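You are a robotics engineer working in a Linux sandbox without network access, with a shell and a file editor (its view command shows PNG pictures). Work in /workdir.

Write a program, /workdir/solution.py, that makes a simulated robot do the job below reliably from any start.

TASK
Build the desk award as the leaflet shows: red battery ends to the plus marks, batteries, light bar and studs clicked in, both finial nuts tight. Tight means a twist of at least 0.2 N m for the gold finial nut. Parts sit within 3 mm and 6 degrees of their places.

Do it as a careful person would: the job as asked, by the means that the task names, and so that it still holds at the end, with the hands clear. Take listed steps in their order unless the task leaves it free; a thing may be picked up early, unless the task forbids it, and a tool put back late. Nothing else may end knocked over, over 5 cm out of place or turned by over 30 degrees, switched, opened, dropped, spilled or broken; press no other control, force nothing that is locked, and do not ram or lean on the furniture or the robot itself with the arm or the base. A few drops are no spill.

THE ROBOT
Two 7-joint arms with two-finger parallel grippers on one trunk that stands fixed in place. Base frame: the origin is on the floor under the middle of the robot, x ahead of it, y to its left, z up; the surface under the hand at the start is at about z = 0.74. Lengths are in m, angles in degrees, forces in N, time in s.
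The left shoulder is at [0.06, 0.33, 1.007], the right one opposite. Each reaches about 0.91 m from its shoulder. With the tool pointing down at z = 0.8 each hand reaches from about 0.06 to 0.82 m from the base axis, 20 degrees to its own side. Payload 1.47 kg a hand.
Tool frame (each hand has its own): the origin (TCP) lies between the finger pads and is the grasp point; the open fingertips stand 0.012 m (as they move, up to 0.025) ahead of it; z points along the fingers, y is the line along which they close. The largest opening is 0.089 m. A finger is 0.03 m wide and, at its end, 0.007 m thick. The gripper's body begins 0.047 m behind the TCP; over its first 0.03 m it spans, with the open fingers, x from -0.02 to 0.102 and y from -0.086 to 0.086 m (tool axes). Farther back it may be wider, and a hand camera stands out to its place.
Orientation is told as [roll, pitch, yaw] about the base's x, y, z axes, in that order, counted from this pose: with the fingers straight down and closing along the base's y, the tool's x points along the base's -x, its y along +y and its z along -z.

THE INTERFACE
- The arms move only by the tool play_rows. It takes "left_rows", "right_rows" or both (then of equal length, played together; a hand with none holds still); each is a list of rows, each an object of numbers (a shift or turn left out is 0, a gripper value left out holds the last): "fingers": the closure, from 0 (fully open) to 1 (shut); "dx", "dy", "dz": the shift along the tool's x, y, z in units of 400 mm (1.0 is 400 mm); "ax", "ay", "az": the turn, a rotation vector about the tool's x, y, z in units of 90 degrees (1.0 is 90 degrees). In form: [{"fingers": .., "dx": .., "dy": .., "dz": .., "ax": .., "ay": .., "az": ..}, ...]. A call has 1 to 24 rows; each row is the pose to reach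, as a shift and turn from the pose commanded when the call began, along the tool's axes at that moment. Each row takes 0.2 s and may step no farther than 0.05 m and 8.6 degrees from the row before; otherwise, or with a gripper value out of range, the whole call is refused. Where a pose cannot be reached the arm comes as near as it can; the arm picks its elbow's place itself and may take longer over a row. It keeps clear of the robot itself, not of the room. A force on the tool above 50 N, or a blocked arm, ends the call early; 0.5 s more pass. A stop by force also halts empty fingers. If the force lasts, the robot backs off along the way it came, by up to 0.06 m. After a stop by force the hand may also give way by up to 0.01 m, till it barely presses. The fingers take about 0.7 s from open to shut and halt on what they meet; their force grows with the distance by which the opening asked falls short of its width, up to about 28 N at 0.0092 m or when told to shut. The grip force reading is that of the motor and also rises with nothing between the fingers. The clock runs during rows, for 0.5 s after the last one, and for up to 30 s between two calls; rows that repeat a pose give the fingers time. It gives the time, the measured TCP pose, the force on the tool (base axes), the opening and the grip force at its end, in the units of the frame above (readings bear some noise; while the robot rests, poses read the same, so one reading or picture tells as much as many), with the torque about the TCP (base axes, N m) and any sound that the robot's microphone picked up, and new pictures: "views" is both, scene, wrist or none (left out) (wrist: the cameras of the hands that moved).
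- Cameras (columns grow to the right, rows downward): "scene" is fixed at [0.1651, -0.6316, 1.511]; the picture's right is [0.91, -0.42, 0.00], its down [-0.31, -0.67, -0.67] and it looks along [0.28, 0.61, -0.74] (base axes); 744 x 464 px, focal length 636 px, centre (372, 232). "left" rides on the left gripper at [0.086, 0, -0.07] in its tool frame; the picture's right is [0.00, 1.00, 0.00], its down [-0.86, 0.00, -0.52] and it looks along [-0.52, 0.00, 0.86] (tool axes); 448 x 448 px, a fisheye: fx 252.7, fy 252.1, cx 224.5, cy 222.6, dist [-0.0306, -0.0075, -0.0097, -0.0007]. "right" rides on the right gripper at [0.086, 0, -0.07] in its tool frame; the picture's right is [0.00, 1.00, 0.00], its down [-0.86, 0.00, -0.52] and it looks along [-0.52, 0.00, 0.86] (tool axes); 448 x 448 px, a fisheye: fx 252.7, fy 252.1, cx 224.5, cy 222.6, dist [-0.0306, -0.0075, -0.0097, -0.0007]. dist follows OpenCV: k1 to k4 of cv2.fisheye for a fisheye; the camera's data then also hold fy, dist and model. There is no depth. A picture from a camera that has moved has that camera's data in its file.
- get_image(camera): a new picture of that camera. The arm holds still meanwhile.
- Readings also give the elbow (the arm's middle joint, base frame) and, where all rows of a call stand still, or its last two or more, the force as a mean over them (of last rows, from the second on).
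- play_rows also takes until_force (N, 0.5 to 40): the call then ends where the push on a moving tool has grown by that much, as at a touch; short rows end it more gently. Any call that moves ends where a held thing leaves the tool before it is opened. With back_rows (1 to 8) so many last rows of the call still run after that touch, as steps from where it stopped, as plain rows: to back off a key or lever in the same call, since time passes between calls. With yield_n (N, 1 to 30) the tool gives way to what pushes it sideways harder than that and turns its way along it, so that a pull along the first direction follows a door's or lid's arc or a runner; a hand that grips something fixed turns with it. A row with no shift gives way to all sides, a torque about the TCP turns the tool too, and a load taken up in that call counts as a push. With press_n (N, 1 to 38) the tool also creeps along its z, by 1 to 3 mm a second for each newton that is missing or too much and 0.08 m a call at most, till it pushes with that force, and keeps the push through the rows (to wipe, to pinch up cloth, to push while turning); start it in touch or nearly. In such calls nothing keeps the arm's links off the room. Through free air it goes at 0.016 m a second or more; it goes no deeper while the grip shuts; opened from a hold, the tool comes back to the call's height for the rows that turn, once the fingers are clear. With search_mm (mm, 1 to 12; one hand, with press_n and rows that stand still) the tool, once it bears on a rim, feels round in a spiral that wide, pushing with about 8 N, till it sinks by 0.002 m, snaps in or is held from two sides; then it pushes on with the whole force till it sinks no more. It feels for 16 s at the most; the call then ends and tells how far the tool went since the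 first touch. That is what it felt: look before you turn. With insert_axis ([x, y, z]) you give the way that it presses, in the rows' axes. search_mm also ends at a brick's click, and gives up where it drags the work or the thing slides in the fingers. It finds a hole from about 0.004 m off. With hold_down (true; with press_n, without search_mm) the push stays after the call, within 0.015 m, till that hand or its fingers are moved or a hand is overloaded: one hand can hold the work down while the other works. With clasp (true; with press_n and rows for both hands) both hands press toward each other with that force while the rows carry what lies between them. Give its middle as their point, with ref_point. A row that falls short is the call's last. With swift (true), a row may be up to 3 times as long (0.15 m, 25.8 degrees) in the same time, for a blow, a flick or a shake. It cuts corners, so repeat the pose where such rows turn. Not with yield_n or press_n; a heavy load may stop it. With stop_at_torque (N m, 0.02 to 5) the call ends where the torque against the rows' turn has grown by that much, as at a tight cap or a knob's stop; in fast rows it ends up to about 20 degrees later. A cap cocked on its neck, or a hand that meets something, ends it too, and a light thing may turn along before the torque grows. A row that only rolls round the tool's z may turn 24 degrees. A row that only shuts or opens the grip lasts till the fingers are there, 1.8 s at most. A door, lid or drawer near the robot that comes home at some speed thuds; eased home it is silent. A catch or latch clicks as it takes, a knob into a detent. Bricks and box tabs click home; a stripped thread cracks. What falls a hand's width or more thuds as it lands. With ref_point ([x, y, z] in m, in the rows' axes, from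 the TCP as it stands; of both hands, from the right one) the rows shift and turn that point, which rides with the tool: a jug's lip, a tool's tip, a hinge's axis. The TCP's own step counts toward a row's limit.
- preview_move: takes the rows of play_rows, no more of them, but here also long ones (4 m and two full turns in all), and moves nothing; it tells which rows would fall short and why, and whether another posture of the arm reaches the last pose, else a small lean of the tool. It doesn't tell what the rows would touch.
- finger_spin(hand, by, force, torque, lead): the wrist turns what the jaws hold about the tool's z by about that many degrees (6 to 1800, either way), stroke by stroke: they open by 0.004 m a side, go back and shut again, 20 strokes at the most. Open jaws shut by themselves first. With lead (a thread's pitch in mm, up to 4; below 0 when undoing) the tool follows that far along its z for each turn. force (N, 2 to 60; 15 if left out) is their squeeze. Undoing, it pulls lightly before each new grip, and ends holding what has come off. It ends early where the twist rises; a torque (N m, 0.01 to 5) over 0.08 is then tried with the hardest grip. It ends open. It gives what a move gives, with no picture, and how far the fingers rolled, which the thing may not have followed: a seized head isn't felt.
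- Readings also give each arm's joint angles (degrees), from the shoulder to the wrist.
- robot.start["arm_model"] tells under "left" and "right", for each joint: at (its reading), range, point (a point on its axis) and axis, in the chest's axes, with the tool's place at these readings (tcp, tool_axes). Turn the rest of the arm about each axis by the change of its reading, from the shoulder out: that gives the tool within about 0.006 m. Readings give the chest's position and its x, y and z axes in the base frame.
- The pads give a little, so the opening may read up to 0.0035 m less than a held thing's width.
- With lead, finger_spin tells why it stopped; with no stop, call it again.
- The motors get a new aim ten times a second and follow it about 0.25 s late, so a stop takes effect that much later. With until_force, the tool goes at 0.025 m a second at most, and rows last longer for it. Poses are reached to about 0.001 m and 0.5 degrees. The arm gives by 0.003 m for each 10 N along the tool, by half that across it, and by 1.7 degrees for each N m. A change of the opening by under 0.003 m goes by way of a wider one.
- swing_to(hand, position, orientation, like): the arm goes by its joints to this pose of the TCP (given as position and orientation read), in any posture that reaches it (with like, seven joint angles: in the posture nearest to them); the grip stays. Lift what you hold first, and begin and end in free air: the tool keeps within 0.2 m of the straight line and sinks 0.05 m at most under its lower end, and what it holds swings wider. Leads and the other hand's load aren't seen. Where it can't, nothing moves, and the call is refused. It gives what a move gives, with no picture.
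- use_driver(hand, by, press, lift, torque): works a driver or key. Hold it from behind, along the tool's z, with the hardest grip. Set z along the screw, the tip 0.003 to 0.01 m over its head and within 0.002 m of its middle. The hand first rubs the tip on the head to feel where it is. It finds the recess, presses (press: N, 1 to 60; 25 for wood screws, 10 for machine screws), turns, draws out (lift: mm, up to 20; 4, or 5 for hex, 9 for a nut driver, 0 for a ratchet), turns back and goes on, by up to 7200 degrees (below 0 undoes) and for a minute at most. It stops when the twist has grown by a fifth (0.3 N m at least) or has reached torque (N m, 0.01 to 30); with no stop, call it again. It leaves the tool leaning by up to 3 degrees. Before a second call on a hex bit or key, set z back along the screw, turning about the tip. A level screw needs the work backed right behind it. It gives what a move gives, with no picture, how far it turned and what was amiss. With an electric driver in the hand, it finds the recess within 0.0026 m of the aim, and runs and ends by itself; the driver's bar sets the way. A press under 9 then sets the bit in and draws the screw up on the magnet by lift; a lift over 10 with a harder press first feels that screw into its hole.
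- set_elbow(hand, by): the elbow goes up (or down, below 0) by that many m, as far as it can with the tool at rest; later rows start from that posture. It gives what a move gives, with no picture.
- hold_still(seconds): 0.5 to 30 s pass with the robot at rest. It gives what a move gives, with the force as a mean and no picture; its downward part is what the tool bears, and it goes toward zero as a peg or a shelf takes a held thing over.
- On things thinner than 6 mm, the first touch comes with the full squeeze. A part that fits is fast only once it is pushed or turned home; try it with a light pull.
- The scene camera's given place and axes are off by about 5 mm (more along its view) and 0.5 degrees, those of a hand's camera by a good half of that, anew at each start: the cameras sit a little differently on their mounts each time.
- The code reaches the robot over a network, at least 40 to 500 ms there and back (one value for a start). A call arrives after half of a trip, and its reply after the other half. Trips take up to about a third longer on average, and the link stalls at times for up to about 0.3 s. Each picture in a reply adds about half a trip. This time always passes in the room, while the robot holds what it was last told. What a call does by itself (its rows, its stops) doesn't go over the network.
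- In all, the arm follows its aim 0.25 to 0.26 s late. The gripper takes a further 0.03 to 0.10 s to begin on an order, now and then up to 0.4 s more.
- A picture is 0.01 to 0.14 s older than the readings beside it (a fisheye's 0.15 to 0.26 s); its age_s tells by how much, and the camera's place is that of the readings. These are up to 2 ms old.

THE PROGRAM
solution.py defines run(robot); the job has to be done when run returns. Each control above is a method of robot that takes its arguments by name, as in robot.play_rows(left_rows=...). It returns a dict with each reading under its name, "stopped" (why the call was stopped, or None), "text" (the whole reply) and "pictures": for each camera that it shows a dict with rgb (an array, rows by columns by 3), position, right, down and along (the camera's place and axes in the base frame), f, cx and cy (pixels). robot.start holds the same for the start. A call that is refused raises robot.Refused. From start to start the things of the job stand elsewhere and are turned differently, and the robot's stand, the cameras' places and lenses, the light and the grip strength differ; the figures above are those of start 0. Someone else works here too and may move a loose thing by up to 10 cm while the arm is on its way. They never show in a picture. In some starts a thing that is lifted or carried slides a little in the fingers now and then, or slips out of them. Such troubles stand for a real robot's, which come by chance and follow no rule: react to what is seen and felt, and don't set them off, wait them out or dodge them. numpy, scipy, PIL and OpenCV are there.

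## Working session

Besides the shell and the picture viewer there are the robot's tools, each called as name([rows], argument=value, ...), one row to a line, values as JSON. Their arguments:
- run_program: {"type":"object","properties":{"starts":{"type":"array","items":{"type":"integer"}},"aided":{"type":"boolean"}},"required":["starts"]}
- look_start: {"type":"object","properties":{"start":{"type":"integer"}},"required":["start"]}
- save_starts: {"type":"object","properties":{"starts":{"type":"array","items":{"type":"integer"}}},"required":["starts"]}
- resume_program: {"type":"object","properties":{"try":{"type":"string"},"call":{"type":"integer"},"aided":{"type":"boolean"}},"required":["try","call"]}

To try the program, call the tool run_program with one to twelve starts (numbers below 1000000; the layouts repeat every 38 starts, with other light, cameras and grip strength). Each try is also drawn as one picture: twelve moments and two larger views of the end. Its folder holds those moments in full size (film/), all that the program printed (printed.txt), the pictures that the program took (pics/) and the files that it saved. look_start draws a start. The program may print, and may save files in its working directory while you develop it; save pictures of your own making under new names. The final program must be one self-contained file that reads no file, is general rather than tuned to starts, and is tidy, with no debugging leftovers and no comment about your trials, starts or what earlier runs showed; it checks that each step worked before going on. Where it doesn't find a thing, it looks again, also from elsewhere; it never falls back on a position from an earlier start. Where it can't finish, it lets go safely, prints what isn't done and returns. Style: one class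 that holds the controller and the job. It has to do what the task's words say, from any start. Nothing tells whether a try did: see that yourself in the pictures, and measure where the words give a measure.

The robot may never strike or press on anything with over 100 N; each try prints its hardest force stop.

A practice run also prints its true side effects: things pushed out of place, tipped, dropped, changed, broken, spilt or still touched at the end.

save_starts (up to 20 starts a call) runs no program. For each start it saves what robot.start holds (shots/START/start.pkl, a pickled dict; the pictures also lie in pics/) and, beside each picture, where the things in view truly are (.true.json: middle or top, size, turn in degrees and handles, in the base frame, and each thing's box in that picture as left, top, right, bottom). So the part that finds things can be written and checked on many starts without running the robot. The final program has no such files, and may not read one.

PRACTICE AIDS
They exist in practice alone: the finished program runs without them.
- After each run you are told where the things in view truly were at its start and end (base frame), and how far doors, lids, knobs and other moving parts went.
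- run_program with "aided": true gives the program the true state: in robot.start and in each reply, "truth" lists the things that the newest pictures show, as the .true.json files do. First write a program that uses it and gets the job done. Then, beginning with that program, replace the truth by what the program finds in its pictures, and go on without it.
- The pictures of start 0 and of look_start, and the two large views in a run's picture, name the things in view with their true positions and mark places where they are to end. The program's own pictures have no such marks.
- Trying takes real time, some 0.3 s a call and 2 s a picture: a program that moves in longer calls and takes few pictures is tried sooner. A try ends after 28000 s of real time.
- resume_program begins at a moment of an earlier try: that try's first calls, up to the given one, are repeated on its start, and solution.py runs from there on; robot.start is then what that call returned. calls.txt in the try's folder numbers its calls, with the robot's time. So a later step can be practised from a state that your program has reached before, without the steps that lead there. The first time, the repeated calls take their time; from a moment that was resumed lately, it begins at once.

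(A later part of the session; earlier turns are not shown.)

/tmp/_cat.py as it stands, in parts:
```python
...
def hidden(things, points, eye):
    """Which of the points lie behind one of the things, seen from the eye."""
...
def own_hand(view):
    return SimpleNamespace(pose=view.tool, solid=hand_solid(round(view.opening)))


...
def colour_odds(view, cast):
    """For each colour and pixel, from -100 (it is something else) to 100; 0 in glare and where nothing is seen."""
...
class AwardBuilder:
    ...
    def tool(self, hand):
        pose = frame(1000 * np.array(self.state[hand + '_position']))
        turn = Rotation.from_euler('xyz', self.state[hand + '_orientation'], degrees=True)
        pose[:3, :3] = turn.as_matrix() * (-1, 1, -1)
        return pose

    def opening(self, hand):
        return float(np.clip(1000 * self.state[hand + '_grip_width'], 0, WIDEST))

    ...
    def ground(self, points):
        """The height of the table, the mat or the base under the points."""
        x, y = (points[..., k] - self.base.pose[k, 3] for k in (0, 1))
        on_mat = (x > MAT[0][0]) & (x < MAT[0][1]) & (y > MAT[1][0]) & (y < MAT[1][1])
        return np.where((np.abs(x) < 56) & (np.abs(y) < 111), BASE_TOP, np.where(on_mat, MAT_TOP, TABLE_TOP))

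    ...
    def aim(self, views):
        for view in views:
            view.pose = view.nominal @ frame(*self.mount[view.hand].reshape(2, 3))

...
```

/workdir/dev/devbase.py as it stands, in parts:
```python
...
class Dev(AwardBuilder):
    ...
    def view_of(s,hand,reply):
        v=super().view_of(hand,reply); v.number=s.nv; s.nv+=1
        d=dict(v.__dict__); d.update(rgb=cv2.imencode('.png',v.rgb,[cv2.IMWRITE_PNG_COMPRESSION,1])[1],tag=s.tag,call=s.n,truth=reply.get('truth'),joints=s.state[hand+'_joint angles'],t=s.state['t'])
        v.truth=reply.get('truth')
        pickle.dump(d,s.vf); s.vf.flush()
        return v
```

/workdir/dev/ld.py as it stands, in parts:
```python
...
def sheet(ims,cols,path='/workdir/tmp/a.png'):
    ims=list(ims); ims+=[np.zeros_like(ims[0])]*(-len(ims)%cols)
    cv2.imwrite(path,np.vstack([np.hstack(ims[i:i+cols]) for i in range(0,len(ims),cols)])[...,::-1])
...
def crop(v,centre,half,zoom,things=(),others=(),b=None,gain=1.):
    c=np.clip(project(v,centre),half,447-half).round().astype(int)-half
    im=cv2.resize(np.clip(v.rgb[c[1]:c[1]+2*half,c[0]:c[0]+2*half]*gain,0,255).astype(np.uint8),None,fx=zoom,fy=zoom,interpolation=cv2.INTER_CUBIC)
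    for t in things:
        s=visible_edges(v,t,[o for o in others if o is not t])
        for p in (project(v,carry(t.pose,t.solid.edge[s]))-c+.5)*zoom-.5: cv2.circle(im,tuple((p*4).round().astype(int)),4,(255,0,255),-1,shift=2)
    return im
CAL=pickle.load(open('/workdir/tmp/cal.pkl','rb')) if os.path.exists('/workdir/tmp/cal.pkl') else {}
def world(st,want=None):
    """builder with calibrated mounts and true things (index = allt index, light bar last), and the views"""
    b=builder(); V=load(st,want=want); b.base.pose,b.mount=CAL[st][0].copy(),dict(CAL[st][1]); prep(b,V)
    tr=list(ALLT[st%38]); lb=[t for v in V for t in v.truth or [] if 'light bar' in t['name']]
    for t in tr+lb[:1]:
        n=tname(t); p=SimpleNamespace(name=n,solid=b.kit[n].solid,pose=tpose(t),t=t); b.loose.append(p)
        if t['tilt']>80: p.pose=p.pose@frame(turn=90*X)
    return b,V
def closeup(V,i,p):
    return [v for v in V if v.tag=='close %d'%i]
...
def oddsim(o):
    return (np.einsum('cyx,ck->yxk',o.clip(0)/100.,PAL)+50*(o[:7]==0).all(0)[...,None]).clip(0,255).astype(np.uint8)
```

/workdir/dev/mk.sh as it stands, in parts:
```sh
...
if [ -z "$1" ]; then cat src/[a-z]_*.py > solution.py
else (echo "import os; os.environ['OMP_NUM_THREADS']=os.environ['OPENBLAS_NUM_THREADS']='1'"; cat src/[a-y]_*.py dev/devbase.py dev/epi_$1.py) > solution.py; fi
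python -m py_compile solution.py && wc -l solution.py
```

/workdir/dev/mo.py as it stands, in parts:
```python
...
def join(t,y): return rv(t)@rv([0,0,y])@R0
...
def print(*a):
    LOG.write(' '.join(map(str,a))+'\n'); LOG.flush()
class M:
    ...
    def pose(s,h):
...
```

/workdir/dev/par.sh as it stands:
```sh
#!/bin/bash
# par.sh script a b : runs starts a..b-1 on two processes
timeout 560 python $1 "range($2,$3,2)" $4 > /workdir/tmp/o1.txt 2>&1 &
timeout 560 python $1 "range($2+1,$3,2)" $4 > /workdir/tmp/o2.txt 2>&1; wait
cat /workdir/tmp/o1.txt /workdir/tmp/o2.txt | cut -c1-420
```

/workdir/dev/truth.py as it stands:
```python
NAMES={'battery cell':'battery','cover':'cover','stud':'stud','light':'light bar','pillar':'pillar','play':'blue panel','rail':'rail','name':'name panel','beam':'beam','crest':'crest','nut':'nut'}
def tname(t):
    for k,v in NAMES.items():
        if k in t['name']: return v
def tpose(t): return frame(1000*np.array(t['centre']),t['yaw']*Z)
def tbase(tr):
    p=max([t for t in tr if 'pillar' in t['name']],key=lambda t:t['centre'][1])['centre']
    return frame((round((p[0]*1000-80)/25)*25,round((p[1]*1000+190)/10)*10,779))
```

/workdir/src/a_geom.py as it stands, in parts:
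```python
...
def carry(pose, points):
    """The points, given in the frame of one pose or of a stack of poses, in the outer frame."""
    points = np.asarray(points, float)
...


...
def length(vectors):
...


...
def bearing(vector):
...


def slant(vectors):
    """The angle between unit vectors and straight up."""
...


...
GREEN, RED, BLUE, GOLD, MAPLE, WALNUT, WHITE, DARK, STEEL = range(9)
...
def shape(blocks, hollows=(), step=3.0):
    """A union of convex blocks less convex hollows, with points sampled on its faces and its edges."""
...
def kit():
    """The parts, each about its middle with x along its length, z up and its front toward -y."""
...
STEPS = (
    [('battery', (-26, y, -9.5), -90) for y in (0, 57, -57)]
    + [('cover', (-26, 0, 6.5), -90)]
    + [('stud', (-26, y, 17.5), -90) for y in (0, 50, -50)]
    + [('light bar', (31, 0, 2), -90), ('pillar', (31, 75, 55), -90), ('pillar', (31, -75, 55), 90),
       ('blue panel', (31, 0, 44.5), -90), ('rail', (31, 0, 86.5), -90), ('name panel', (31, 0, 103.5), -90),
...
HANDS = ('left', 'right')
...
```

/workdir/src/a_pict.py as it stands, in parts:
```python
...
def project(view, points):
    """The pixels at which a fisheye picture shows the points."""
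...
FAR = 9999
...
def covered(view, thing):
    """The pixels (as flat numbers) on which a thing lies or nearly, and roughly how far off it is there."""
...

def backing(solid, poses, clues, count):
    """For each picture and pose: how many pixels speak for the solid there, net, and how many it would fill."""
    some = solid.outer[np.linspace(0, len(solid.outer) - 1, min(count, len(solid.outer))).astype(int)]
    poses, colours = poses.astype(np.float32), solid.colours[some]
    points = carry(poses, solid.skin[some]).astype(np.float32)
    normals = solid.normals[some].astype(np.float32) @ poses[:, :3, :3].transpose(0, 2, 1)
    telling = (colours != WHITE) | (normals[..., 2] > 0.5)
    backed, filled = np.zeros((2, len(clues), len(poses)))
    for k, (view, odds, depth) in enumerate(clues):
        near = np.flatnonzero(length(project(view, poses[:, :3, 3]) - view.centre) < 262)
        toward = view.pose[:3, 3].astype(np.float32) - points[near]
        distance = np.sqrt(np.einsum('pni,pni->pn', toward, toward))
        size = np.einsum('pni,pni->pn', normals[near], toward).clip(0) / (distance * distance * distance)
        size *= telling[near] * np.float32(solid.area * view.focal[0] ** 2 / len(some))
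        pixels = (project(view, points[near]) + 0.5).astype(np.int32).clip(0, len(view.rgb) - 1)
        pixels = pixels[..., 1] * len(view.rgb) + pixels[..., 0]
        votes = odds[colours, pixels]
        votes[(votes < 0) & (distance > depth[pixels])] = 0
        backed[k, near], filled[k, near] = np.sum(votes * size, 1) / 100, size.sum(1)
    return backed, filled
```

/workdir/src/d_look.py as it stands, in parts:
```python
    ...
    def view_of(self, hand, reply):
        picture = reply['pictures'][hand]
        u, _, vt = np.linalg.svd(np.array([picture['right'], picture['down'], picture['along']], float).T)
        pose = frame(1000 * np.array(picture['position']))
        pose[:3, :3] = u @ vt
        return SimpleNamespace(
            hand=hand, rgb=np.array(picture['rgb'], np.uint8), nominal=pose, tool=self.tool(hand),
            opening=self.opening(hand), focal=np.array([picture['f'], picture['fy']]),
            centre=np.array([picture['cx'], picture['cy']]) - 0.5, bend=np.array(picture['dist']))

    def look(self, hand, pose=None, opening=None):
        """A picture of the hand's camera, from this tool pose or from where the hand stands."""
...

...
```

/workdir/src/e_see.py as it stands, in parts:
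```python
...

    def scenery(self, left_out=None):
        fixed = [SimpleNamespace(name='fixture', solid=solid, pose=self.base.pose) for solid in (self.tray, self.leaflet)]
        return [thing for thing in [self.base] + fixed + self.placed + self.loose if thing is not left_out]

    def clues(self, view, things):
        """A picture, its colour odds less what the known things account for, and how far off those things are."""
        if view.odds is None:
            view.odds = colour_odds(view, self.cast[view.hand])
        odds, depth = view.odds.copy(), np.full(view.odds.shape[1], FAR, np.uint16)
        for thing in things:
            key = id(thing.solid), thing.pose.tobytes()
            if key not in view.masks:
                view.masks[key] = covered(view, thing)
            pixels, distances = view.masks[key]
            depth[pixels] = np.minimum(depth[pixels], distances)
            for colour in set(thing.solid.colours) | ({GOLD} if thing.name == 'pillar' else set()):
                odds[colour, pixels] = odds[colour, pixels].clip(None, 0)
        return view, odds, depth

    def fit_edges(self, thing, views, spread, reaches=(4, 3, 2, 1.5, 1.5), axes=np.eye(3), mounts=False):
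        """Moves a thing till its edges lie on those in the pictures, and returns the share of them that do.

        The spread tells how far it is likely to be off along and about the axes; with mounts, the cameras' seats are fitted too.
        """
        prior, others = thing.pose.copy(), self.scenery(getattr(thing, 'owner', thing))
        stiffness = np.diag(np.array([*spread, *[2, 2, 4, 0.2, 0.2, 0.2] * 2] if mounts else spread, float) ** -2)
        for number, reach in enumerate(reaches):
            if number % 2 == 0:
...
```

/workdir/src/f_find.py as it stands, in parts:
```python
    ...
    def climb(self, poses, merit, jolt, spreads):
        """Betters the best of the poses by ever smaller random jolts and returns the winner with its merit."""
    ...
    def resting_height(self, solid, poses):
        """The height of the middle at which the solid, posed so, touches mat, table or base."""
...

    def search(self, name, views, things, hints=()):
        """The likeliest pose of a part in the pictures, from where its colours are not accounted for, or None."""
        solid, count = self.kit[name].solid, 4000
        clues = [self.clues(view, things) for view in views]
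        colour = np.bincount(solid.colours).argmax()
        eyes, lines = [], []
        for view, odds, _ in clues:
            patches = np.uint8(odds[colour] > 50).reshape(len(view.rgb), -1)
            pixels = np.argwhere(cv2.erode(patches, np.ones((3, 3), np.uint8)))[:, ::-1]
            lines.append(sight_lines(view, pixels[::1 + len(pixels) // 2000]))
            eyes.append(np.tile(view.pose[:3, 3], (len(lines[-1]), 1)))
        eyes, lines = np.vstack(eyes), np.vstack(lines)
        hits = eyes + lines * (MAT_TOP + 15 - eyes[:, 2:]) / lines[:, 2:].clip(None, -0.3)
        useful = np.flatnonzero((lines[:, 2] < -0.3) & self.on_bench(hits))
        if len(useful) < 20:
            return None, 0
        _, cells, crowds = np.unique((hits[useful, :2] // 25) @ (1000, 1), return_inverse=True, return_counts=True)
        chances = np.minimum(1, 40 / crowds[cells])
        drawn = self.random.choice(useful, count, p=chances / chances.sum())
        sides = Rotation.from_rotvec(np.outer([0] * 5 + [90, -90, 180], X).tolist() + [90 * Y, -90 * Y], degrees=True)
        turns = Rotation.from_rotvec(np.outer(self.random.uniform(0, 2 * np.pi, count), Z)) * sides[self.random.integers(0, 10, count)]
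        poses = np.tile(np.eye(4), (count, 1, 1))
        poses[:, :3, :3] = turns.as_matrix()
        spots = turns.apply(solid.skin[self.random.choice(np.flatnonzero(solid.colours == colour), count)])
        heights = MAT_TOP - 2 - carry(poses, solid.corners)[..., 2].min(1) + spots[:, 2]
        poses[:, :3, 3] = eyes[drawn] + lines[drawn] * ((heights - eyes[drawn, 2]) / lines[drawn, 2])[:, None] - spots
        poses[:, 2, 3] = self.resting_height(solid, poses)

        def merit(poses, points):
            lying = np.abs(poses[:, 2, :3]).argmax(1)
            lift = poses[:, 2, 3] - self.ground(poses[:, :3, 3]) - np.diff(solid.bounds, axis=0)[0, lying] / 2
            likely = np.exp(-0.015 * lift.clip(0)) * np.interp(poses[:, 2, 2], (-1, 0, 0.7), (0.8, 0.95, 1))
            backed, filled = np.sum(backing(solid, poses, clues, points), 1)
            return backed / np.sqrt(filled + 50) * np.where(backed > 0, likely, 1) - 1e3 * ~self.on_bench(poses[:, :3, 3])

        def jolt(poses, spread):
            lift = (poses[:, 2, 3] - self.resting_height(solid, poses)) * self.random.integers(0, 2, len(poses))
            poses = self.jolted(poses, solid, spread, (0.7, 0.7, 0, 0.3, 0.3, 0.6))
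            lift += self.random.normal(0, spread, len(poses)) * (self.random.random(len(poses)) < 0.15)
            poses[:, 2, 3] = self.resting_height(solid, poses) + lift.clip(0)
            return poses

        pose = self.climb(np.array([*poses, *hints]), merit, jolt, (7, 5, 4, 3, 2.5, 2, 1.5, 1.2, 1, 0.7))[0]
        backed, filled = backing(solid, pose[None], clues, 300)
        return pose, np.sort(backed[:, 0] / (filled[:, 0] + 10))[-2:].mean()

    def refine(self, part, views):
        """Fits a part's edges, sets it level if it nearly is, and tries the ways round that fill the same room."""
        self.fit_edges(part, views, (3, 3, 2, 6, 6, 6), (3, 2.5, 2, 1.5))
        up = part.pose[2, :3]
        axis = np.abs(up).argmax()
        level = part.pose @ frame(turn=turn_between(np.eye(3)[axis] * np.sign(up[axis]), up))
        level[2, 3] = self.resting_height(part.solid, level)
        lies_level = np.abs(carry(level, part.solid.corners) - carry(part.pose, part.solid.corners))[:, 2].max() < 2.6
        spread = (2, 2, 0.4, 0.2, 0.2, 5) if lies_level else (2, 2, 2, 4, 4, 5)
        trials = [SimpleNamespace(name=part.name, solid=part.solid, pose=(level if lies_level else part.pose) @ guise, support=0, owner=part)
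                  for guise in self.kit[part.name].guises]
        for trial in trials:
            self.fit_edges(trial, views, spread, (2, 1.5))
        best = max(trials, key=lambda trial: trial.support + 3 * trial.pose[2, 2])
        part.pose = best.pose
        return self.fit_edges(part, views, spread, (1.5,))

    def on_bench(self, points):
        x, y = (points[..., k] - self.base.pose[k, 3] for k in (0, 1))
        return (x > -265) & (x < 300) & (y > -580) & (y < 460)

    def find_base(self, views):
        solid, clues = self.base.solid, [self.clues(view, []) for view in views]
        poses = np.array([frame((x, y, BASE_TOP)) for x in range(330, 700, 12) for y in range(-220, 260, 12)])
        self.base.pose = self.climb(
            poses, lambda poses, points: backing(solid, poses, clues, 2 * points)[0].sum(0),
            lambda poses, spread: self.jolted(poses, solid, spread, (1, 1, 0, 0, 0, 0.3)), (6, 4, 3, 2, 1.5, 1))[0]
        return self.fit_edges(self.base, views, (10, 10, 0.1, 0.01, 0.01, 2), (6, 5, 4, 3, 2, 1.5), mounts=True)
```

```bash
cd /workdir && sed -n '/^def run/,$p' runs/008_start31/solution.py; cat runs/008_start31/log.txt | cut -c1-200 | head -90; sed -n '/^def run/,$p' runs/006_start31/solution.py
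```

```text
def run(robot):
    m=M(robot); st=int(os.getcwd().split('start')[-1])
    if st==69: return kin(m)
    m.move('left',[0.3,0.55,1.05],rpy(0,0,90)); m.move('right',[.3,-.4,1.05],rpy(0,0,-90))
    if st==31: light(m); pillars(m); panels(m)
    else: pillars(m); beam(m); crest(m); nuts(m)
    m.call('get_image',camera='scene')
* 7 grip l t 14.3 p 547.1 189.3 780.8 [0.0, 0.1, 178.1] F [0.9, 0.3, 0.3] T [0.0, -0.01, -0.03] w 0.0151 20.9 J3,7 [6.7, 17.3]
* 10  l t 24.1 p 454.0 12.2 864.5 [-6.1, -0.1, 90.2] F [0.6, 0.7, -0.1] T [-0.03, -0.01, -0.01] w 0.0151 21.2 J3,7 [20.6, -40.9]
seat [0.4537931  0.0129     0.80480295]
* 15  l t 28.8 p 453.6 13.0 824.3 [-5.8, 0.1, 89.9] F [-0.2, 0.3, 0.1] T [0.0, -0.02, 0.01] w 0.0148 20.4 J3,7 [19.6, -39.1]
   >> 16 play_rows stopped in row 6 (left hand): the force on the tool changed by as much as was asked; the commanded pose now lies on the row's line, as far along as the tool got {'stopped in row 6 (
* 16 down5 l t 30.7 p 454.6 13.0 810.5 [-5.8, -0.3, 90.0] F [0.4, 0.8, 0.9] T [0.04, 0.01, 0.0] w 0.0148 21.3 J3,7 [18.7, -37.4]
* 18 grip l t 32.2 p 454.6 13.1 810.5 [-5.6, 0.1, 90.0] F [0.7, 0.8, -1.1] T [0.01, -0.02, -0.01] w 0.022 0.0 J3,7 [19.0, -38.1]
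* 22  l t 43.6 p 455.3 30.9 830.2 [-0.1, 0.1, 8.0] F [-0.2, -1.1, 0.5] T [0.01, 0.0, 0.01] w 0.0001 16.5 J3,7 [22.8, -128.3]
   >> 23 play_rows stopped in row 5 (left hand): the force on the tool changed by as much as was asked; the commanded pose now lies on the row's line, as far along as the tool got {'stopped in row 5 (
* 23 down5 l t 45.3 p 456.4 30.5 816.7 [-0.1, 0.1, 8.0] F [0.7, 0.6, 1.5] T [0.0, -0.04, -0.02] w 0.0001 16.3 J3,7 [22.3, -127.6]
* 24 press10 {} l t 47.0 p 456.9 29.8 816.3 [-0.1, -0.1, 8.1] F [-3.1, 1.8, 10.8] T [0.09, 0.05, 0.05] w 0.0001 16.4 J3,7 [22.3, -127.2]
   >> 25 play_rows  {'heard': 'snap'}
* 25 press20 {} l t 48.8 p 456.8 28.4 813.5 [-0.3, -0.1, 7.9] F [-5.3, 2.7, 20.2] T [0.05, 0.2, 0.0] w 0.0001 15.0 J3,7 [22.4, -127.2]
* 36 grip r t 66.6 p 504.7 -159.4 863.7 [-0.5, -0.1, -89.9] F [0.2, 0.0, 0.1] T [0.03, 0.04, -0.01] w 0.0258 20.7 J3,7 [-32.0, -74.9]
      T grooved maple pillar [0.457, 0.105, 0.982] -90.0 0
      T grooved maple pillar [0.505, -0.23, 0.809] 90.0 0
seat pillar [0.4564     0.1059     0.88881789]
* 44  r t 77.4 p 456.8 105.7 1037.1 [-0.1, -0.3, -90.0] F [0.0, 0.4, -1.0] T [0.0, 0.0, -0.02] w 0.0258 21.0 J3,7 [-20.5, -47.2]
   >> 45 play_rows stopped in row 20 (right hand): the force on the tool changed by as much as was asked; the commanded pose now lies on the row's line, as far along as the tool got {'stopped in row 2
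* 45 down5 r t 84.4 p 456.5 105.6 888.7 [-0.2, -0.3, -90.0] F [0.1, -0.9, 0.1] T [0.01, 0.04, 0.01] w 0.0258 21.0 J3,7 [-19.8, -49.0]
* 46 press10 {} r t 86.2 p 456.6 105.9 888.6 [-0.2, -0.3, -90.0] F [-4.1, -3.2, 10.6] T [-0.17, 0.15, 0.02] w 0.0258 20.6 J3,7 [-19.7, -49.0]
* 47 grip r t 87.9 p 456.5 105.7 888.6 [-0.2, -0.3, -90.0] F [-1.1, 0.2, 0.4] T [-0.01, -0.03, -0.01] w 0.0401 0.1 J3,7 [-19.7, -48.9]
      T grooved maple pillar [0.457, 0.105, 0.834] -90.0 0
      T grooved maple pillar [0.505, -0.23, 0.809] 90.0 0
* 58 grip r t 100.6 p 505.0 -229.9 863.8 [0.2, 0.3, -89.6] F [-0.6, 0.0, 0.4] T [0.0, 0.02, -0.01] w 0.026 20.8 J3,7 [-28.1, -81.0]
      T grooved maple pillar [0.457, 0.105, 0.834] -90.0 0
      T grooved maple pillar [0.457, -0.044, 0.982] 90.0 0
seat pillar [ 0.4564     -0.0441      0.88881789]
* 64  r t 107.3 p 456.8 -44.0 1036.9 [0.0, 0.0, -90.1] F [-0.1, 0.2, -0.6] T [-0.02, 0.01, 0.02] w 0.026 20.2 J3,7 [-12.3, -54.4]
   >> 65 play_rows stopped in row 20 (right hand): the force on the tool changed by as much as was asked; the commanded pose now lies on the row's line, as far along as the tool got {'stopped in row 2
* 65 down5 r t 114.3 p 456.2 -44.0 889.1 [0.0, -0.1, -90.1] F [-0.2, -0.5, 0.7] T [-0.04, -0.01, 0.0] w 0.026 21.3 J3,7 [-16.3, -56.4]
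* 66 press10 {} r t 116.1 p 456.7 -43.9 889.0 [0.0, 0.0, -90.1] F [-2.2, -3.0, 9.7] T [-0.08, 0.14, 0.0] w 0.026 20.5 J3,7 [-16.2, -56.5]
* 67 grip r t 117.9 p 456.5 -44.0 889.1 [0.0, -0.1, -90.1] F [0.4, 0.7, -0.1] T [-0.04, -0.02, 0.02] w 0.04 0.1 J3,7 [-16.2, -56.4]
      T grooved maple pillar [0.457, 0.105, 0.834] -90.0 0
      T grooved maple pillar [0.456, -0.045, 0.834] 90.0 0
* 80 grip l t 135.4 p 499.1 281.3 825.4 [-0.1, 0.0, 90.1] F [-0.5, 0.2, -0.7] T [0.02, 0.04, 0.0] w 0.0076 20.7 J3,7 [13.0, -81.6]
      T blue play panel [0.457, 0.03, 0.939] -89.0 0
seat play [0.4564     0.0309     0.85573005]
* 88  l t 145.9 p 457.0 31.1 980.9 [0.3, -0.1, 90.1] F [0.4, 0.1, -1.3] T [0.01, 0.03, 0.01] w 0.0076 20.9 J3,7 [28.9, -50.8]
   >> 89 play_rows stopped in row 16 (left hand): the force on the tool changed by as much as was asked; the commanded pose now lies on the row's line, as far along as the tool got {'stopped in row 16
* 89 down5 l t 151.5 p 456.0 31.4 865.5 [0.3, -0.1, 90.1] F [-0.8, 0.8, -0.2] T [-0.05, 0.05, 0.01] w 0.0076 20.9 J3,7 [30.9, -46.1]
   >> 90 play_rows  {'the left tool went since the first touch': [-0.0007, 0.0006, -0.0005]}
* 90 press10 {'search_mm': 3} l t 168.7 p 455.6 31.9 865.1 [-1.0, -0.7, 90.2] F [-5.3, 4.2, 7.8] T [0.01, 0.25, -0.35] w 0.0076 20.8 J3,7 [30.4, -44.7]
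* 91 grip l t 170.9 p 455.0 32.1 864.9 [-0.9, -0.7, 90.1] F [0.5, 0.6, 0.2] T [0.01, 0.0, -0.02] w 0.0202 0.3 J3,7 [30.4, -44.9]
      T blue play panel [0.455, 0.031, 0.824] -90.0 0
* 103 grip l t 184.7 p 333.7 343.6 777.4 [-0.2, -0.1, 80.2] F [-0.1, -0.3, -0.4] T [-0.03, 0.0, -0.02] w 0.0163 20.6 J3,7 [-1.5, -101.9]
      T walnut middle rail [0.457, 0.032, 0.91] -90.0 0
seat rail [0.4564     0.0309     0.87695126]
* 110  l t 193.5 p 456.6 30.6 932.2 [-0.1, -0.3, 89.8] F [0.8, -0.5, 0.1] T [-0.03, 0.0, -0.01] w 0.0163 20.8 J3,7 [29.6, -49.3]
   >> 111 play_rows stopped in row 7 (left hand): the force on the tool changed by as much as was asked; the commanded pose now lies on the row's line, as far along as the tool got {'stopped in row 7 
* 111 down5 l t 196.4 p 456.5 29.5 887.4 [-0.1, -0.2, 89.8] F [-0.1, 0.8, 0.9] T [-0.03, 0.02, 0.02] w 0.0163 20.8 J3,7 [29.0, -47.4]
   >> 112 play_rows stopped in row 6 (left hand): it sank and bears again, or is held from two sides; the commanded pose is now the measured one {'the left tool went since the first touch': [0.0009, 0
* 112 press10 {'search_mm': 3} l t 207.6 p 457.5 29.6 887.3 [-0.3, -0.4, 89.5] F [-4.0, -0.1, 0.8] T [0.01, 0.07, 0.17] w 0.0163 21.0 J3,7 [28.8, -47.5]
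* 113 grip l t 208.9 p 458.8 30.1 887.3 [-0.3, -0.4, 89.5] F [0.2, -0.7, 0.7] T [0.0, -0.01, 0.03] w 0.026 0.1 J3,7 [28.7, -47.6]
      T walnut middle rail [0.457, 0.031, 0.866] -90.0 0
* 122 grip l t 218.9 p 557.1 338.9 781.3 [0.2, -0.3, 102.9] F [-1.0, -0.3, -0.2] T [-0.01, -0.02, 0.03] w 0.0061 20.7 J3,7 [7.8, -74.3]
      T gold name panel [0.456, 0.031, 0.913] -90.0 0
seat name [0.4564    0.0309    0.8946289]
* 129  l t 227.6 p 456.2 30.7 935.0 [-0.1, -0.2, 90.0] F [0.1, -0.1, -0.1] T [0.0, 0.01, 0.02] w 0.0061 20.2 J3,7 [27.2, -49.7]
   >> 130 play_rows stopped in row 6 (left hand): the force on the tool changed by as much as was asked; the commanded pose now lies on the row's line, as far along as the tool got {'stopped in row 6 
* 130 down5 l t 229.8 p 455.8 31.0 904.3 [-0.2, -0.2, 90.0] F [0.4, 0.2, 1.0] T [0.03, 0.02, 0.02] w 0.0061 20.6 J3,7 [26.9, -48.7]
   >> 131 play_rows stopped in row 6 (left hand): it sank and bears again, or is held from two sides; the commanded pose is now the measured one {'the left tool went since the first touch': [-0.0014, 
* 131 press10 {'search_mm': 3} l t 236.7 p 455.0 32.1 904.3 [-0.5, 0.2, 89.7] F [0.3, 0.2, 2.0] T [0.09, -0.01, 0.04] w 0.0061 20.4 J3,7 [26.8, -49.3]
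* 132 grip l t 238.1 p 455.0 32.1 904.3 [-0.5, 0.2, 89.7] F [-0.3, -0.7, 0.0] T [0.0, 0.0, 0.01] w 0.0198 0.1 J3,7 [26.8, -49.3]
      T gold name panel [0.457, 0.032, 0.882] -90.0 0
def run(robot):
    m=M(robot)
    B=np.array([0.425,0.03,0.779])
    m.move('left',[0.3,0.5,1.05],rpy(0,0,90))
    m.move('right',[0.36,0.03,1.0])
    for t,d,p,y in [((-.025,0,-.012),.13,15,0),((-.025,-.04,-.012),.125,0,0),((0,0,0),.15,10,0),((-.025,0,-.012),.33,0,0),((0.05,0.08,0),.33,0,0),((0.0,-0.1,0),.33,0,0)]:
        m.view('right',B+t,d,p,y)
    m.view('right',B+[.03,0,.1],.2,-25,0)
    def look(h,v,yaws):
        sg=1 if v=='left' else -1
        H=np.array([0.38,-sg*0.03,1.03])
        for i,(yaw,tilt) in enumerate(yaws):
            m.move(h,H,join(np.array([sg*tilt,0,0.]),yaw),hold=3)
            if i==0:
                m.view(v,H-[0,0,.02],.18,-59,-90*sg)
            else: m.call('get_image',camera=v)
            print('SEEN',m.n,m.pose(h)[0],m.last[h+'_orientation'])
        m.move(v,[0.36,sg*.42,1.08],rpy(0,0,-90*sg))
    def show(h,v,xy,z,yaw,w,yaws):
        m.move(h,[*xy,1.0],rpy(0,0,yaw),f=1-w/.0888)
        m.fine(h,[*xy,z]); m.grip(h); m.move(h,[*xy,1.0],hold=2,views='wrist')
        look(h,v,yaws)
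        m.move(h,[*xy,1.0],rpy(0,0,yaw)); m.fine(h,[*xy,z+.0005]); m.grip(h,w); m.move(h,[*xy,1.0])
    m.move('right',[0.36,-0.2,1.05],rpy(0,0,-90))
    m.move('left',[0.36,.42,1.08],rpy(0,0,-90))
    Y=[(90,0),(90,70)]
    show('right','left',(0.357,-0.131),.749+.027,0,.045,Y)
    show('right','left',(0.247,0.0),.749+.027,0,.045,Y)
    show('right','left',(0.376,-0.219),.749+.027,-48,.035,[(180,0),(90,0)])
    show('right','left',(0.505,-0.16),.869-.005,-90,.05,[(90,0),(90,60)])
    show('right','left',(0.45,-0.3),.79+.015,-90,.04,[(180,0),(90,0),(90,60)])
    show('right','left',(0.303,0.03),.749+.027,-90,.05,[(180,0),(90,70)])
    m.move('right',[0.36,-.42,1.08],rpy(0,0,90))
    show('left','right',(0.27,0.28),.749+.03,90,.075,[(180,0),(270,0),(270,70)])
    show('left','right',(0.334,0.345),.749+.027,80,.04,[(180,0),(270,0),(270,70)])
    show('left','right',(0.557,0.339),.749+.034,103,.03,[(180,0),(0,0),(270,70)])
    show('left','right',(0.499,0.28),.819+.005,90,.03,[(180,0),(0,0),(270,0)])
    print('real',time.time()-m.t0)
```

View /workdir/runs/008_start31/film.png

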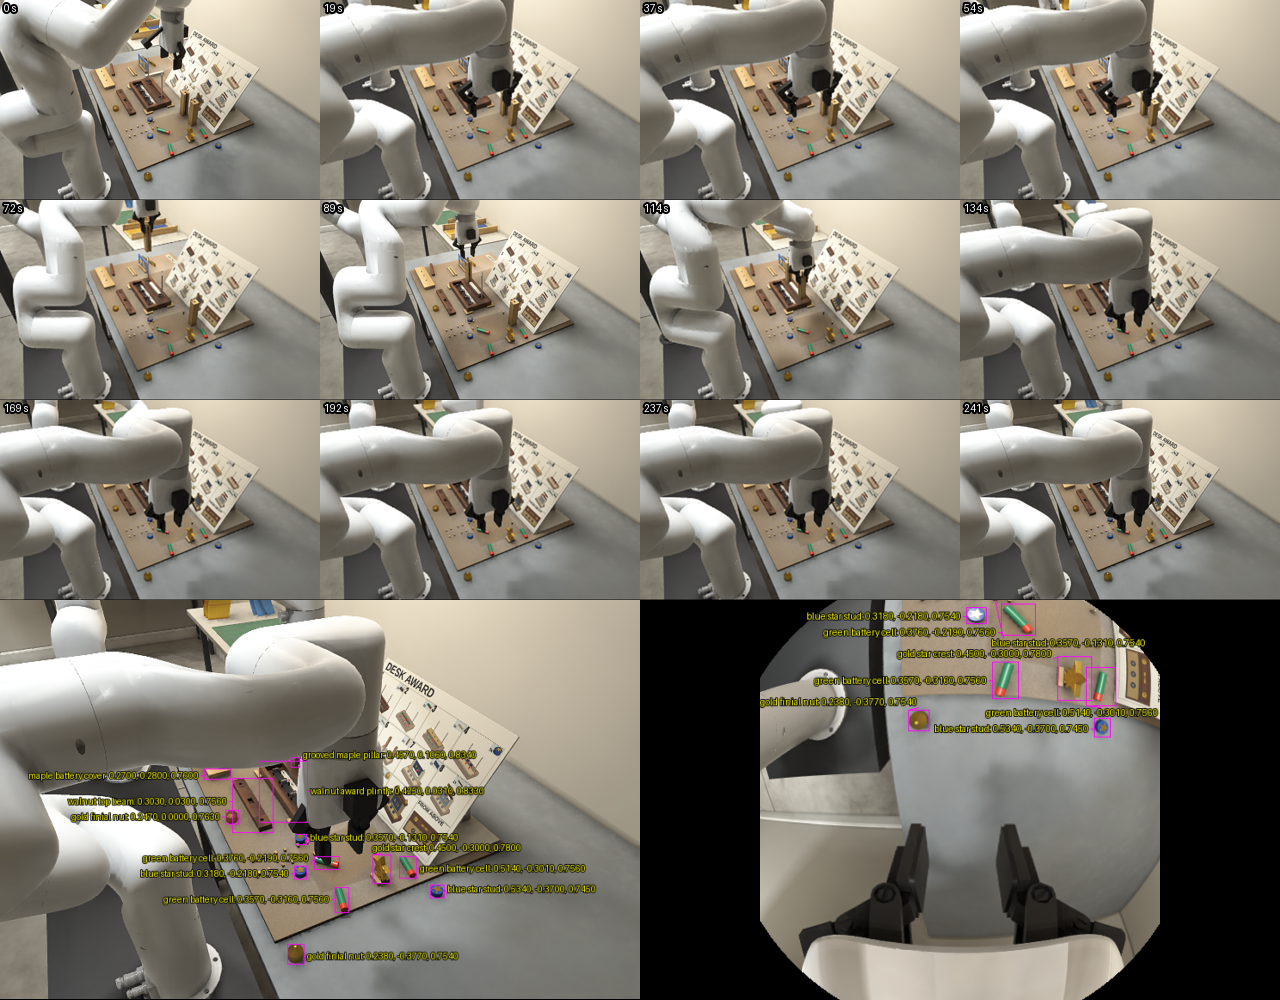

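```bash
cd /workdir && python - <<'E'
import re
p='src/d_look.py'; s=open(p).read()
old=s[s.index("        return SimpleNamespace(\n            hand=hand, rgb"):s.index("    def look(")]
new='''        rgb = np.array(picture['rgb'], np.uint8)
        view = SimpleNamespace(
            hand=hand, rgb=rgb, smooth=cv2.GaussianBlur(rgb.astype(np.float32), (0, 0), 0.6), odds=None, masks={},
            nominal=pose, tool=self.tool(hand), opening=self.opening(hand), focal=np.array([picture['f'], picture['fy']]),
            centre=np.array([picture['cx'], picture['cy']]) - 0.5, bend=np.array(picture['dist']))
        self.aim([view])
        return view

'''
open(p,'w').write(s.replace(old,new))
p='dev/devbase.py'; s=open(p).read()
s=s.replace("d=dict(v.__dict__); d.update(","d={k:x for k,x in v.__dict__.items() if k not in('smooth','odds','masks')}; d.update(")
open(p,'w').write(s)
E
cat > /tmp/v.py <<'E'
exec(open('/workdir/dev/ld.py').read())
ims=[]
for st in (38,40,44,47):
    b,V=world(st); i,p=[(i,p) for i,p in enumerate(b.loose) if p.name=='blue panel'][0]
    U=[v for v in V if v.tag=='survey' and v.hand=='left'][:3]+closeup(V,i,p)[:1]+[V[2]]
    for v in U[:4]:
        o=colour_odds(v,b.cast[v.hand]).reshape(9,448,448)
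        w=SimpleNamespace(**v.__dict__); w.rgb=oddsim(o)
        ims+=[crop(v,p.pose[:3,3],80,1),crop(w,p.pose[:3,3],80,1)]
sheet(ims,8)
E
timeout 200 python /tmp/v.py
```

```text
(no output)
```

View /workdir/tmp/a.png

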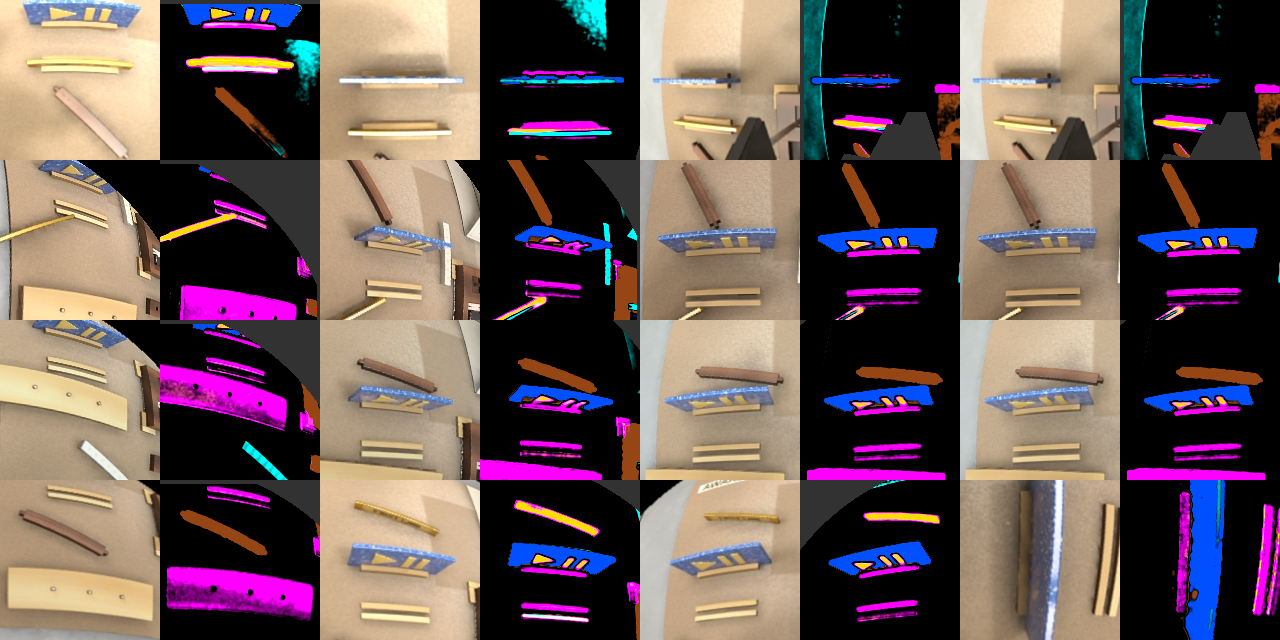

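```bash
cd /workdir && python - <<'E'
p='src/a_pict.py'; s=open(p).read()
old=s[s.index("def backing("):]
new='''def backing(solid, poses, clues, count):
    """For each picture and pose: the pixels for the solid there less those against, all that tell, and all that it fills."""
    some = solid.outer[np.linspace(0, len(solid.outer) - 1, min(count, len(solid.outer))).astype(int)]
    poses, colours = poses.astype(np.float32), solid.colours[some]
    points = carry(poses, solid.skin[some]).astype(np.float32)
    normals = solid.normals[some].astype(np.float32) @ poses[:, :3, :3].transpose(0, 2, 1)
    telling = (colours != STEEL) & ((colours != WHITE) | (normals[..., 2] > 0.5))
    tally = np.zeros((3, len(clues), len(poses)))
    for k, (view, odds, depth) in enumerate(clues):
        near = np.flatnonzero(length(project(view, poses[:, :3, 3]) - view.centre) < 262)
        toward = view.pose[:3, 3].astype(np.float32) - points[near]
        distance = np.sqrt(np.einsum('pni,pni->pn', toward, toward))
        size = np.einsum('pni,pni->pn', normals[near], toward).clip(0) / (distance * distance * distance)
        size *= telling[near] * np.float32(solid.area * view.focal[0] ** 2 / len(some))
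        pixels = (project(view, points[near]) + 0.5).astype(np.int32).clip(0, len(view.rgb) - 1)
        pixels = pixels[..., 1] * len(view.rgb) + pixels[..., 0]
        votes = odds[colours, pixels]
        votes[(votes < 0) & (distance > depth[pixels])] = 0
        votes = votes * size / 100
        tally[:, k, near] = votes.sum(1), np.abs(votes).sum(1), size.sum(1)
    return tally
'''
open(p,'w').write(s.replace(old,new))

p='src/e_see.py'; s=open(p).read()
old=s[s.index("    def scenery("):s.index("    def fit_edges(")]
new='''    def scenery(self, left_out=None):
        fixed = [SimpleNamespace(name='fixture', solid=solid, pose=self.base.pose) for solid in (self.tray, self.leaflet)]
        return [thing for thing in [self.base] + fixed + self.placed + self.loose if thing is not left_out]

    def clues(self, views, solid, things):
        """For each picture: its colour odds for a solid, less what known things account for, and how far off those are."""
        clues, own = [], list(set(solid.colours) - {STEEL})
        for view in views:
            if view.odds is None:
                view.odds = colour_odds(view, self.cast[view.hand])
            odds, depth = view.odds.copy(), np.full(view.odds.shape[1], FAR, np.uint16)
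            odds[own] = np.maximum(odds[own], odds[own].max(0).clip(None, 0))
            for thing in things:
                key = id(thing.solid), thing.pose.tobytes()
                if key not in view.masks:
                    view.masks[key] = covered(view, thing)
                pixels, distances = view.masks[key]
                depth[pixels] = np.minimum(depth[pixels], distances)
                for colour in set(own) & (set(thing.solid.colours) | ({GOLD} if thing.name == 'pillar' else set())):
                    odds[colour, pixels] = odds[colour, pixels].clip(None, 0)
            clues.append((view, odds, depth))
        return clues

'''
s=s.replace(old,new)
open(p,'w').write(s)

p='src/f_find.py'; s=open(p).read()
s=s.replace('''    def search(self, name, views, things, hints=()):
        """The likeliest pose of a part in the pictures, from where its colours are not accounted for, or None."""
        solid, count = self.kit[name].solid, 4000
        clues = [self.clues(view, things) for view in views]
        colour = np.bincount(solid.colours).argmax()
        eyes, lines = [], []
''','''    def guesses(self, solid, clues, count, near):
        """Random resting poses of a solid that put it on pixels of its main colour."""
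        colour = np.bincount(solid.colours).argmax()
        eyes, lines = [], []
''')
s=s.replace('''        useful = np.flatnonzero((lines[:, 2] < -0.3) & self.on_bench(hits))
        if len(useful) < 20:
            return None, 0
''','''        useful = np.flatnonzero((lines[:, 2] < -0.3) & near(hits, 60))
        if len(useful) < 20:
            return np.zeros((0, 4, 4))
''')
old=s[s.index("        poses[:, 2, 3] = self.resting_height(solid, poses)\n\n        def merit"):s.index("        def jolt(poses")]
new='''        poses[:, 2, 3] = self.resting_height(solid, poses)
        return poses

    def search(self, name, views, old=None):
        """The likeliest place of a part in the pictures, anywhere or close to where it was known to be, or None."""
        solid = self.kit[name].solid
        clues = self.clues(views, solid, self.scenery(old))

        def near(points, slack=0):
            x, y = (points[..., k] - self.base.pose[k, 3] for k in (0, 1))
            on_bench = (x > -265) & (x < 300) & (y > -580) & (y < 460)
            return on_bench & (length((points - old.pose[:3, 3])[..., :2]) < 22 + slack) if old else on_bench

        def merit(poses, points):
            lying = np.abs(poses[:, 2, :3]).argmax(1)
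            lift = poses[:, 2, 3] - self.ground(poses[:, :3, 3]) - np.diff(solid.bounds, axis=0)[0, lying] / 2
            likely = np.exp(-0.015 * lift.clip(0)) * np.interp(poses[:, 2, 2], (-1, 0, 0.7), (0.8, 0.95, 1))
            backed, _, filled = np.sum(backing(solid, poses, clues, points), 1)
            return backed / np.sqrt(filled + 50) * np.where(backed > 0, likely, 1) - 1e3 * ~near(poses[:, :3, 3])

'''
s=s.replace(old,new)
old=s[s.index("        pose = self.climb(np.array([*poses"):s.index("    def refine(")]
new='''        poses = self.guesses(solid, clues, 1500 if old else 4000, near)
        if len(poses) == 0:
            return None
        pose = self.climb(poses, merit, jolt, (7, 5, 4, 3, 2.5, 2, 1.5, 1.2, 1, 0.7))[0]
        trials = [SimpleNamespace(name=name, solid=solid, pose=start, owner=old) for start in [pose] + ([old.pose] if old else [])]
        for trial in trials:
            trial.fit = self.refine(trial, views)
            backed, told, filled = backing(solid, trial.pose[None], clues, 400)[..., 0]
            trial.merit, trial.shares = merit(trial.pose[None], 400)[0], backed / (told + 20)
            trial.share = np.sort(backed / (filled + 10))[-2:].mean()
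        return max(trials, key=lambda trial: trial.merit * trial.fit * (1.1 if trial is not trials[0] else 1))

    def missing(self):
        """The kinds of part of which fewer are known than the award needs."""
        known = [part.name for part in self.loose + self.placed + [load for load in self.held.values() if load]]
        return [name for name in self.kit if known.count(name) < sum(step[0] == name for step in STEPS)]

    def gather(self, views):
        """Searches the pictures for the missing parts; where two claim the same spot, the better backed one gets it."""
        finds = {}
        while True:
            finds.update({name: self.search(name, views) for name in self.missing() if name not in finds})
            sound = [find for find in finds.values() if find and find.share > 0.3 and find.fit > 0.25]
            if not sound:
                return
            best = finds.pop(max(sound, key=lambda find: find.merit * find.fit).name)
            self.loose.append(SimpleNamespace(name=best.name, solid=best.solid, pose=best.pose, find=best))
            room = carry(best.pose, best.solid.edge[::3])
            finds = {name: find for name, find in finds.items()
                     if not find or length(room[:, None] - carry(find.pose, find.solid.edge[::9])).min() > 12}

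'''
s=s.replace(old,new)
s=s.replace("support=0, owner=part)","support=0, owner=part.owner)")
old=s[s.index("    def on_bench("):s.index("    def find_base(")]
s=s.replace(old,'')
s=s.replace("solid, clues = self.base.solid, [self.clues(view, []) for view in views]","solid = self.base.solid\n        clues = self.clues(views, solid, [])")
open(p,'w').write(s)
E
cat > dev/t_find.py <<'E'
exec(open('/workdir/dev/ld.py').read())
def judge(n,p,T,tol=2.5):
    c=[t for t in T if t.name==n]
    if not c: return
    t=min(c,key=lambda t:length(t.pose[:3,3]-p[:3,3])); d=(p-t.pose)[:3,3]; ty=t.t['tilt']; ti=slant(p[:3,2])
    per={'stud':72,'nut':1,'pillar':360,'battery':360,'blue panel':360}.get(n,180); dy=(bearing(p[:3,0])-t.t['yaw']+per/2)%per-per/2
    if n=='battery': ty=ti=0
    if n=='stud' and ty>5: dy=0
    if n in('rail','pillar') and ti>100: ti=180-ti
    if length(d)>tol or abs(dy)>(3 if n!='stud' else 6 if tol<3 else 40) or abs(ti-ty)>7*tol/2.5: return '%s d%s y%.0f t%.0f/%.0f'%(n,d.round().astype(int).tolist(),dy,ti,ty)
if __name__=='__main__':
  for st in eval(sys.argv[1]):
    b,V=world(st,lambda d:d['tag'] in('survey','base')); T=b.loose; b.loose=[]; b.mount={h:np.zeros(6) for h in HANDS}; b.aim(V); t0=time.time()
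    q=b.find_base(V[:8]); e=(b.base.pose-CAL[st][0])[:3,3]; b.fit_edges(b.base,V,(10,10,.1,.01,.01,1),(4,3,2,2,1.5,1.5),mounts=True)
    out=['%d'%st]; b.gather(V)
    for p in b.loose:
        j=judge(p.name,p.pose,T,4.5)
        if j: out.append(j+' s%.2f f%.2f'%(p.find.share,p.find.fit))
    lo=min(b.loose,key=lambda p:p.find.share); lf=min(b.loose,key=lambda p:p.find.fit)
    print(' | '.join(out),'| MISS',b.missing(),'s%.2f %s f%.2f %s %.0fs'%(lo.find.share,lo.name[:4],lf.find.fit,lf.name[:4],time.time()-t0),flush=True)
    pickle.dump([(p.name,p.pose) for p in b.loose],open('/workdir/tmp/found%d.pkl'%st,'wb'))
E
dev/par.sh dev/t_find.py 38 76
```

```text
38 | pillar d[0, -1, 0] y90 t0/0 s0.83 f0.75 | name panel d[-207, 51, 0] y-1 t56/0 s0.59 f0.87 | MISS [] s0.52 blue f0.66 cove 16s
40 | MISS [] s0.59 stud f0.65 blue 12s
42 | blue panel d[2, 2, 0] y-180 t0/0 s0.52 f0.81 | MISS [] s0.52 blue f0.63 pill 14s
44 | MISS [] s0.58 blue f0.60 blue 14s
46 | blue panel d[2, 1, 0] y-180 t0/0 s0.54 f0.78 | MISS [] s0.54 blue f0.64 pill 13s
48 | MISS [] s0.57 blue f0.72 ligh 14s
50 | name panel d[0, 0, 0] y0 t76/106 s0.91 f0.78 | MISS [] s0.61 blue f0.65 pill 13s
52 | MISS [] s0.58 blue f0.73 pill 12s
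54 | MISS [] s0.51 blue f0.63 cres 13s
56 | MISS [] s0.57 blue f0.71 blue 12s
58 | blue panel d[2, 0, 0] y-180 t0/0 s0.56 f0.75 | MISS [] s0.56 blue f0.66 ligh 11s
60 | MISS [] s0.55 blue f0.68 blue 13s
62 | blue panel d[3, 2, 0] y180 t0/0 s0.58 f0.84 | MISS [] s0.58 blue f0.70 cove 12s
64 | pillar d[0, 0, 0] y90 t0/0 s0.88 f0.76 | MISS [] s0.64 blue f0.73 cres 12s
66 | blue panel d[2, 1, 0] y180 t0/0 s0.52 f0.79 | stud d[0, 1, 1] y-32 t180/0 s0.85 f0.74 | MISS [] s0.52 blue f0.60 ligh 12s
68 | rail d[5, 5, 0] y-0 t0/0 s0.81 f0.75 | MISS [] s0.55 blue f0.65 cres 10s
70 | blue panel d[1, 1, 0] y-180 t0/0 s0.58 f0.86 | MISS [] s0.58 blue f0.73 cove 10s
72 | stud d[-1, 2, 7] y20 t118/0 s0.85 f0.55 | MISS [] s0.52 blue f0.55 stud 12s
74 | MISS [] s0.55 blue f0.63 blue 11s
39 | MISS [] s0.60 blue f0.71 rail 14s
41 | MISS [] s0.61 stud f0.64 batt 12s
43 | stud d[0, 0, 1] y-35 t180/0 s0.82 f0.71 | MISS [] s0.56 blue f0.59 blue 13s
45 | MISS [] s0.57 blue f0.63 stud 13s
47 | MISS [] s0.65 blue f0.72 rail 12s
49 | name panel d[-3, 11, 0] y-0 t0/0 s0.81 f0.68 | stud d[-1, 0, -1] y0 t147/33 s0.85 f0.80 | stud d[-1, 0, 1] y-19 t180/0 s0.78 f0.63 | MISS [] s0.49 blue f0.63 stud 16s
51 | blue panel d[2, 1, 0] y-180 t0/0 s0.58 f0.83 | MISS [] s0.58 blue f0.78 cove 14s
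53 | cover d[3, 2, 4] y2 t6/2 s0.83 f0.60 | stud d[0, 1, 1] y0 t148/31 s0.82 f0.80 | MISS [] s0.54 stud f0.60 cove 13s
55 | MISS [] s0.52 blue f0.72 pill 11s
57 | blue panel d[2, 0, 0] y180 t0/0 s0.55 f0.87 | name panel d[1, 4, -3] y-2 t5/0 s0.83 f0.71 | MISS [] s0.55 blue f0.68 ligh 11s
59 | blue panel d[3, 0, 0] y180 t0/0 s0.43 f0.78 | MISS [] s0.43 blue f0.73 pill 11s
61 | MISS [] s0.58 blue f0.68 cove 10s
63 | MISS [] s0.62 stud f0.77 ligh 11s
65 | stud d[0, -1, 2] y-30 t24/0 s0.54 f0.64 | MISS [] s0.54 blue f0.64 stud 13s
67 | blue panel d[2, 1, 0] y180 t0/0 s0.50 f0.76 | MISS [] s0.50 blue f0.68 cove 13s
69 | blue panel d[2, 9, 0] y-0 t0/0 s0.31 f0.64 | MISS [] s0.31 blue f0.64 blue 11s
71 | MISS [] s0.63 stud f0.70 batt 10s
73 | pillar d[0, 1, 0] y90 t0/0 s0.95 f0.72 | MISS ['name panel'] s0.56 stud f0.71 cove 12s
75 | name panel d[-159, -2, 0] y10 t40/0 s0.59 f0.75 | MISS [] s0.57 stud f0.70 pill 12s
```

```bash
cd /workdir && cat > /tmp/v.py <<'E'
exec(open('/workdir/dev/ld.py').read())
ims=[]
for st,n in ((38,'name panel'),(73,'name panel'),(75,'name panel'),(42,'blue panel'),(47,'blue panel')):
    b,V=world(st); i,p=[(i,p) for i,p in enumerate(b.loose) if p.name==n][0]
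    U=[v for v in V if v.tag in('survey','base') and length(project(v,p.pose[:3,3])-v.centre)<215 and not hidden([own_hand(v)],p.pose[None,:3,3],v.pose[:3,3])[0]]
    row=[]
    for v in U[:4]:
        o=colour_odds(v,b.cast[v.hand]).reshape(9,448,448)
        w=SimpleNamespace(**v.__dict__); w.rgb=oddsim(o)
        row+=[crop(v,p.pose[:3,3],80,1),crop(w,p.pose[:3,3],80,1)] if n[0]=='n' else [crop(v,p.pose[:3,3],40,2),crop(v,p.pose[:3,3],40,2,[p],b.scenery())]
    ims+=row+[row[0]*0]*(8-len(row))
sheet(ims,8)
E
timeout 200 python /tmp/v.py
```

```text
(no output)
```

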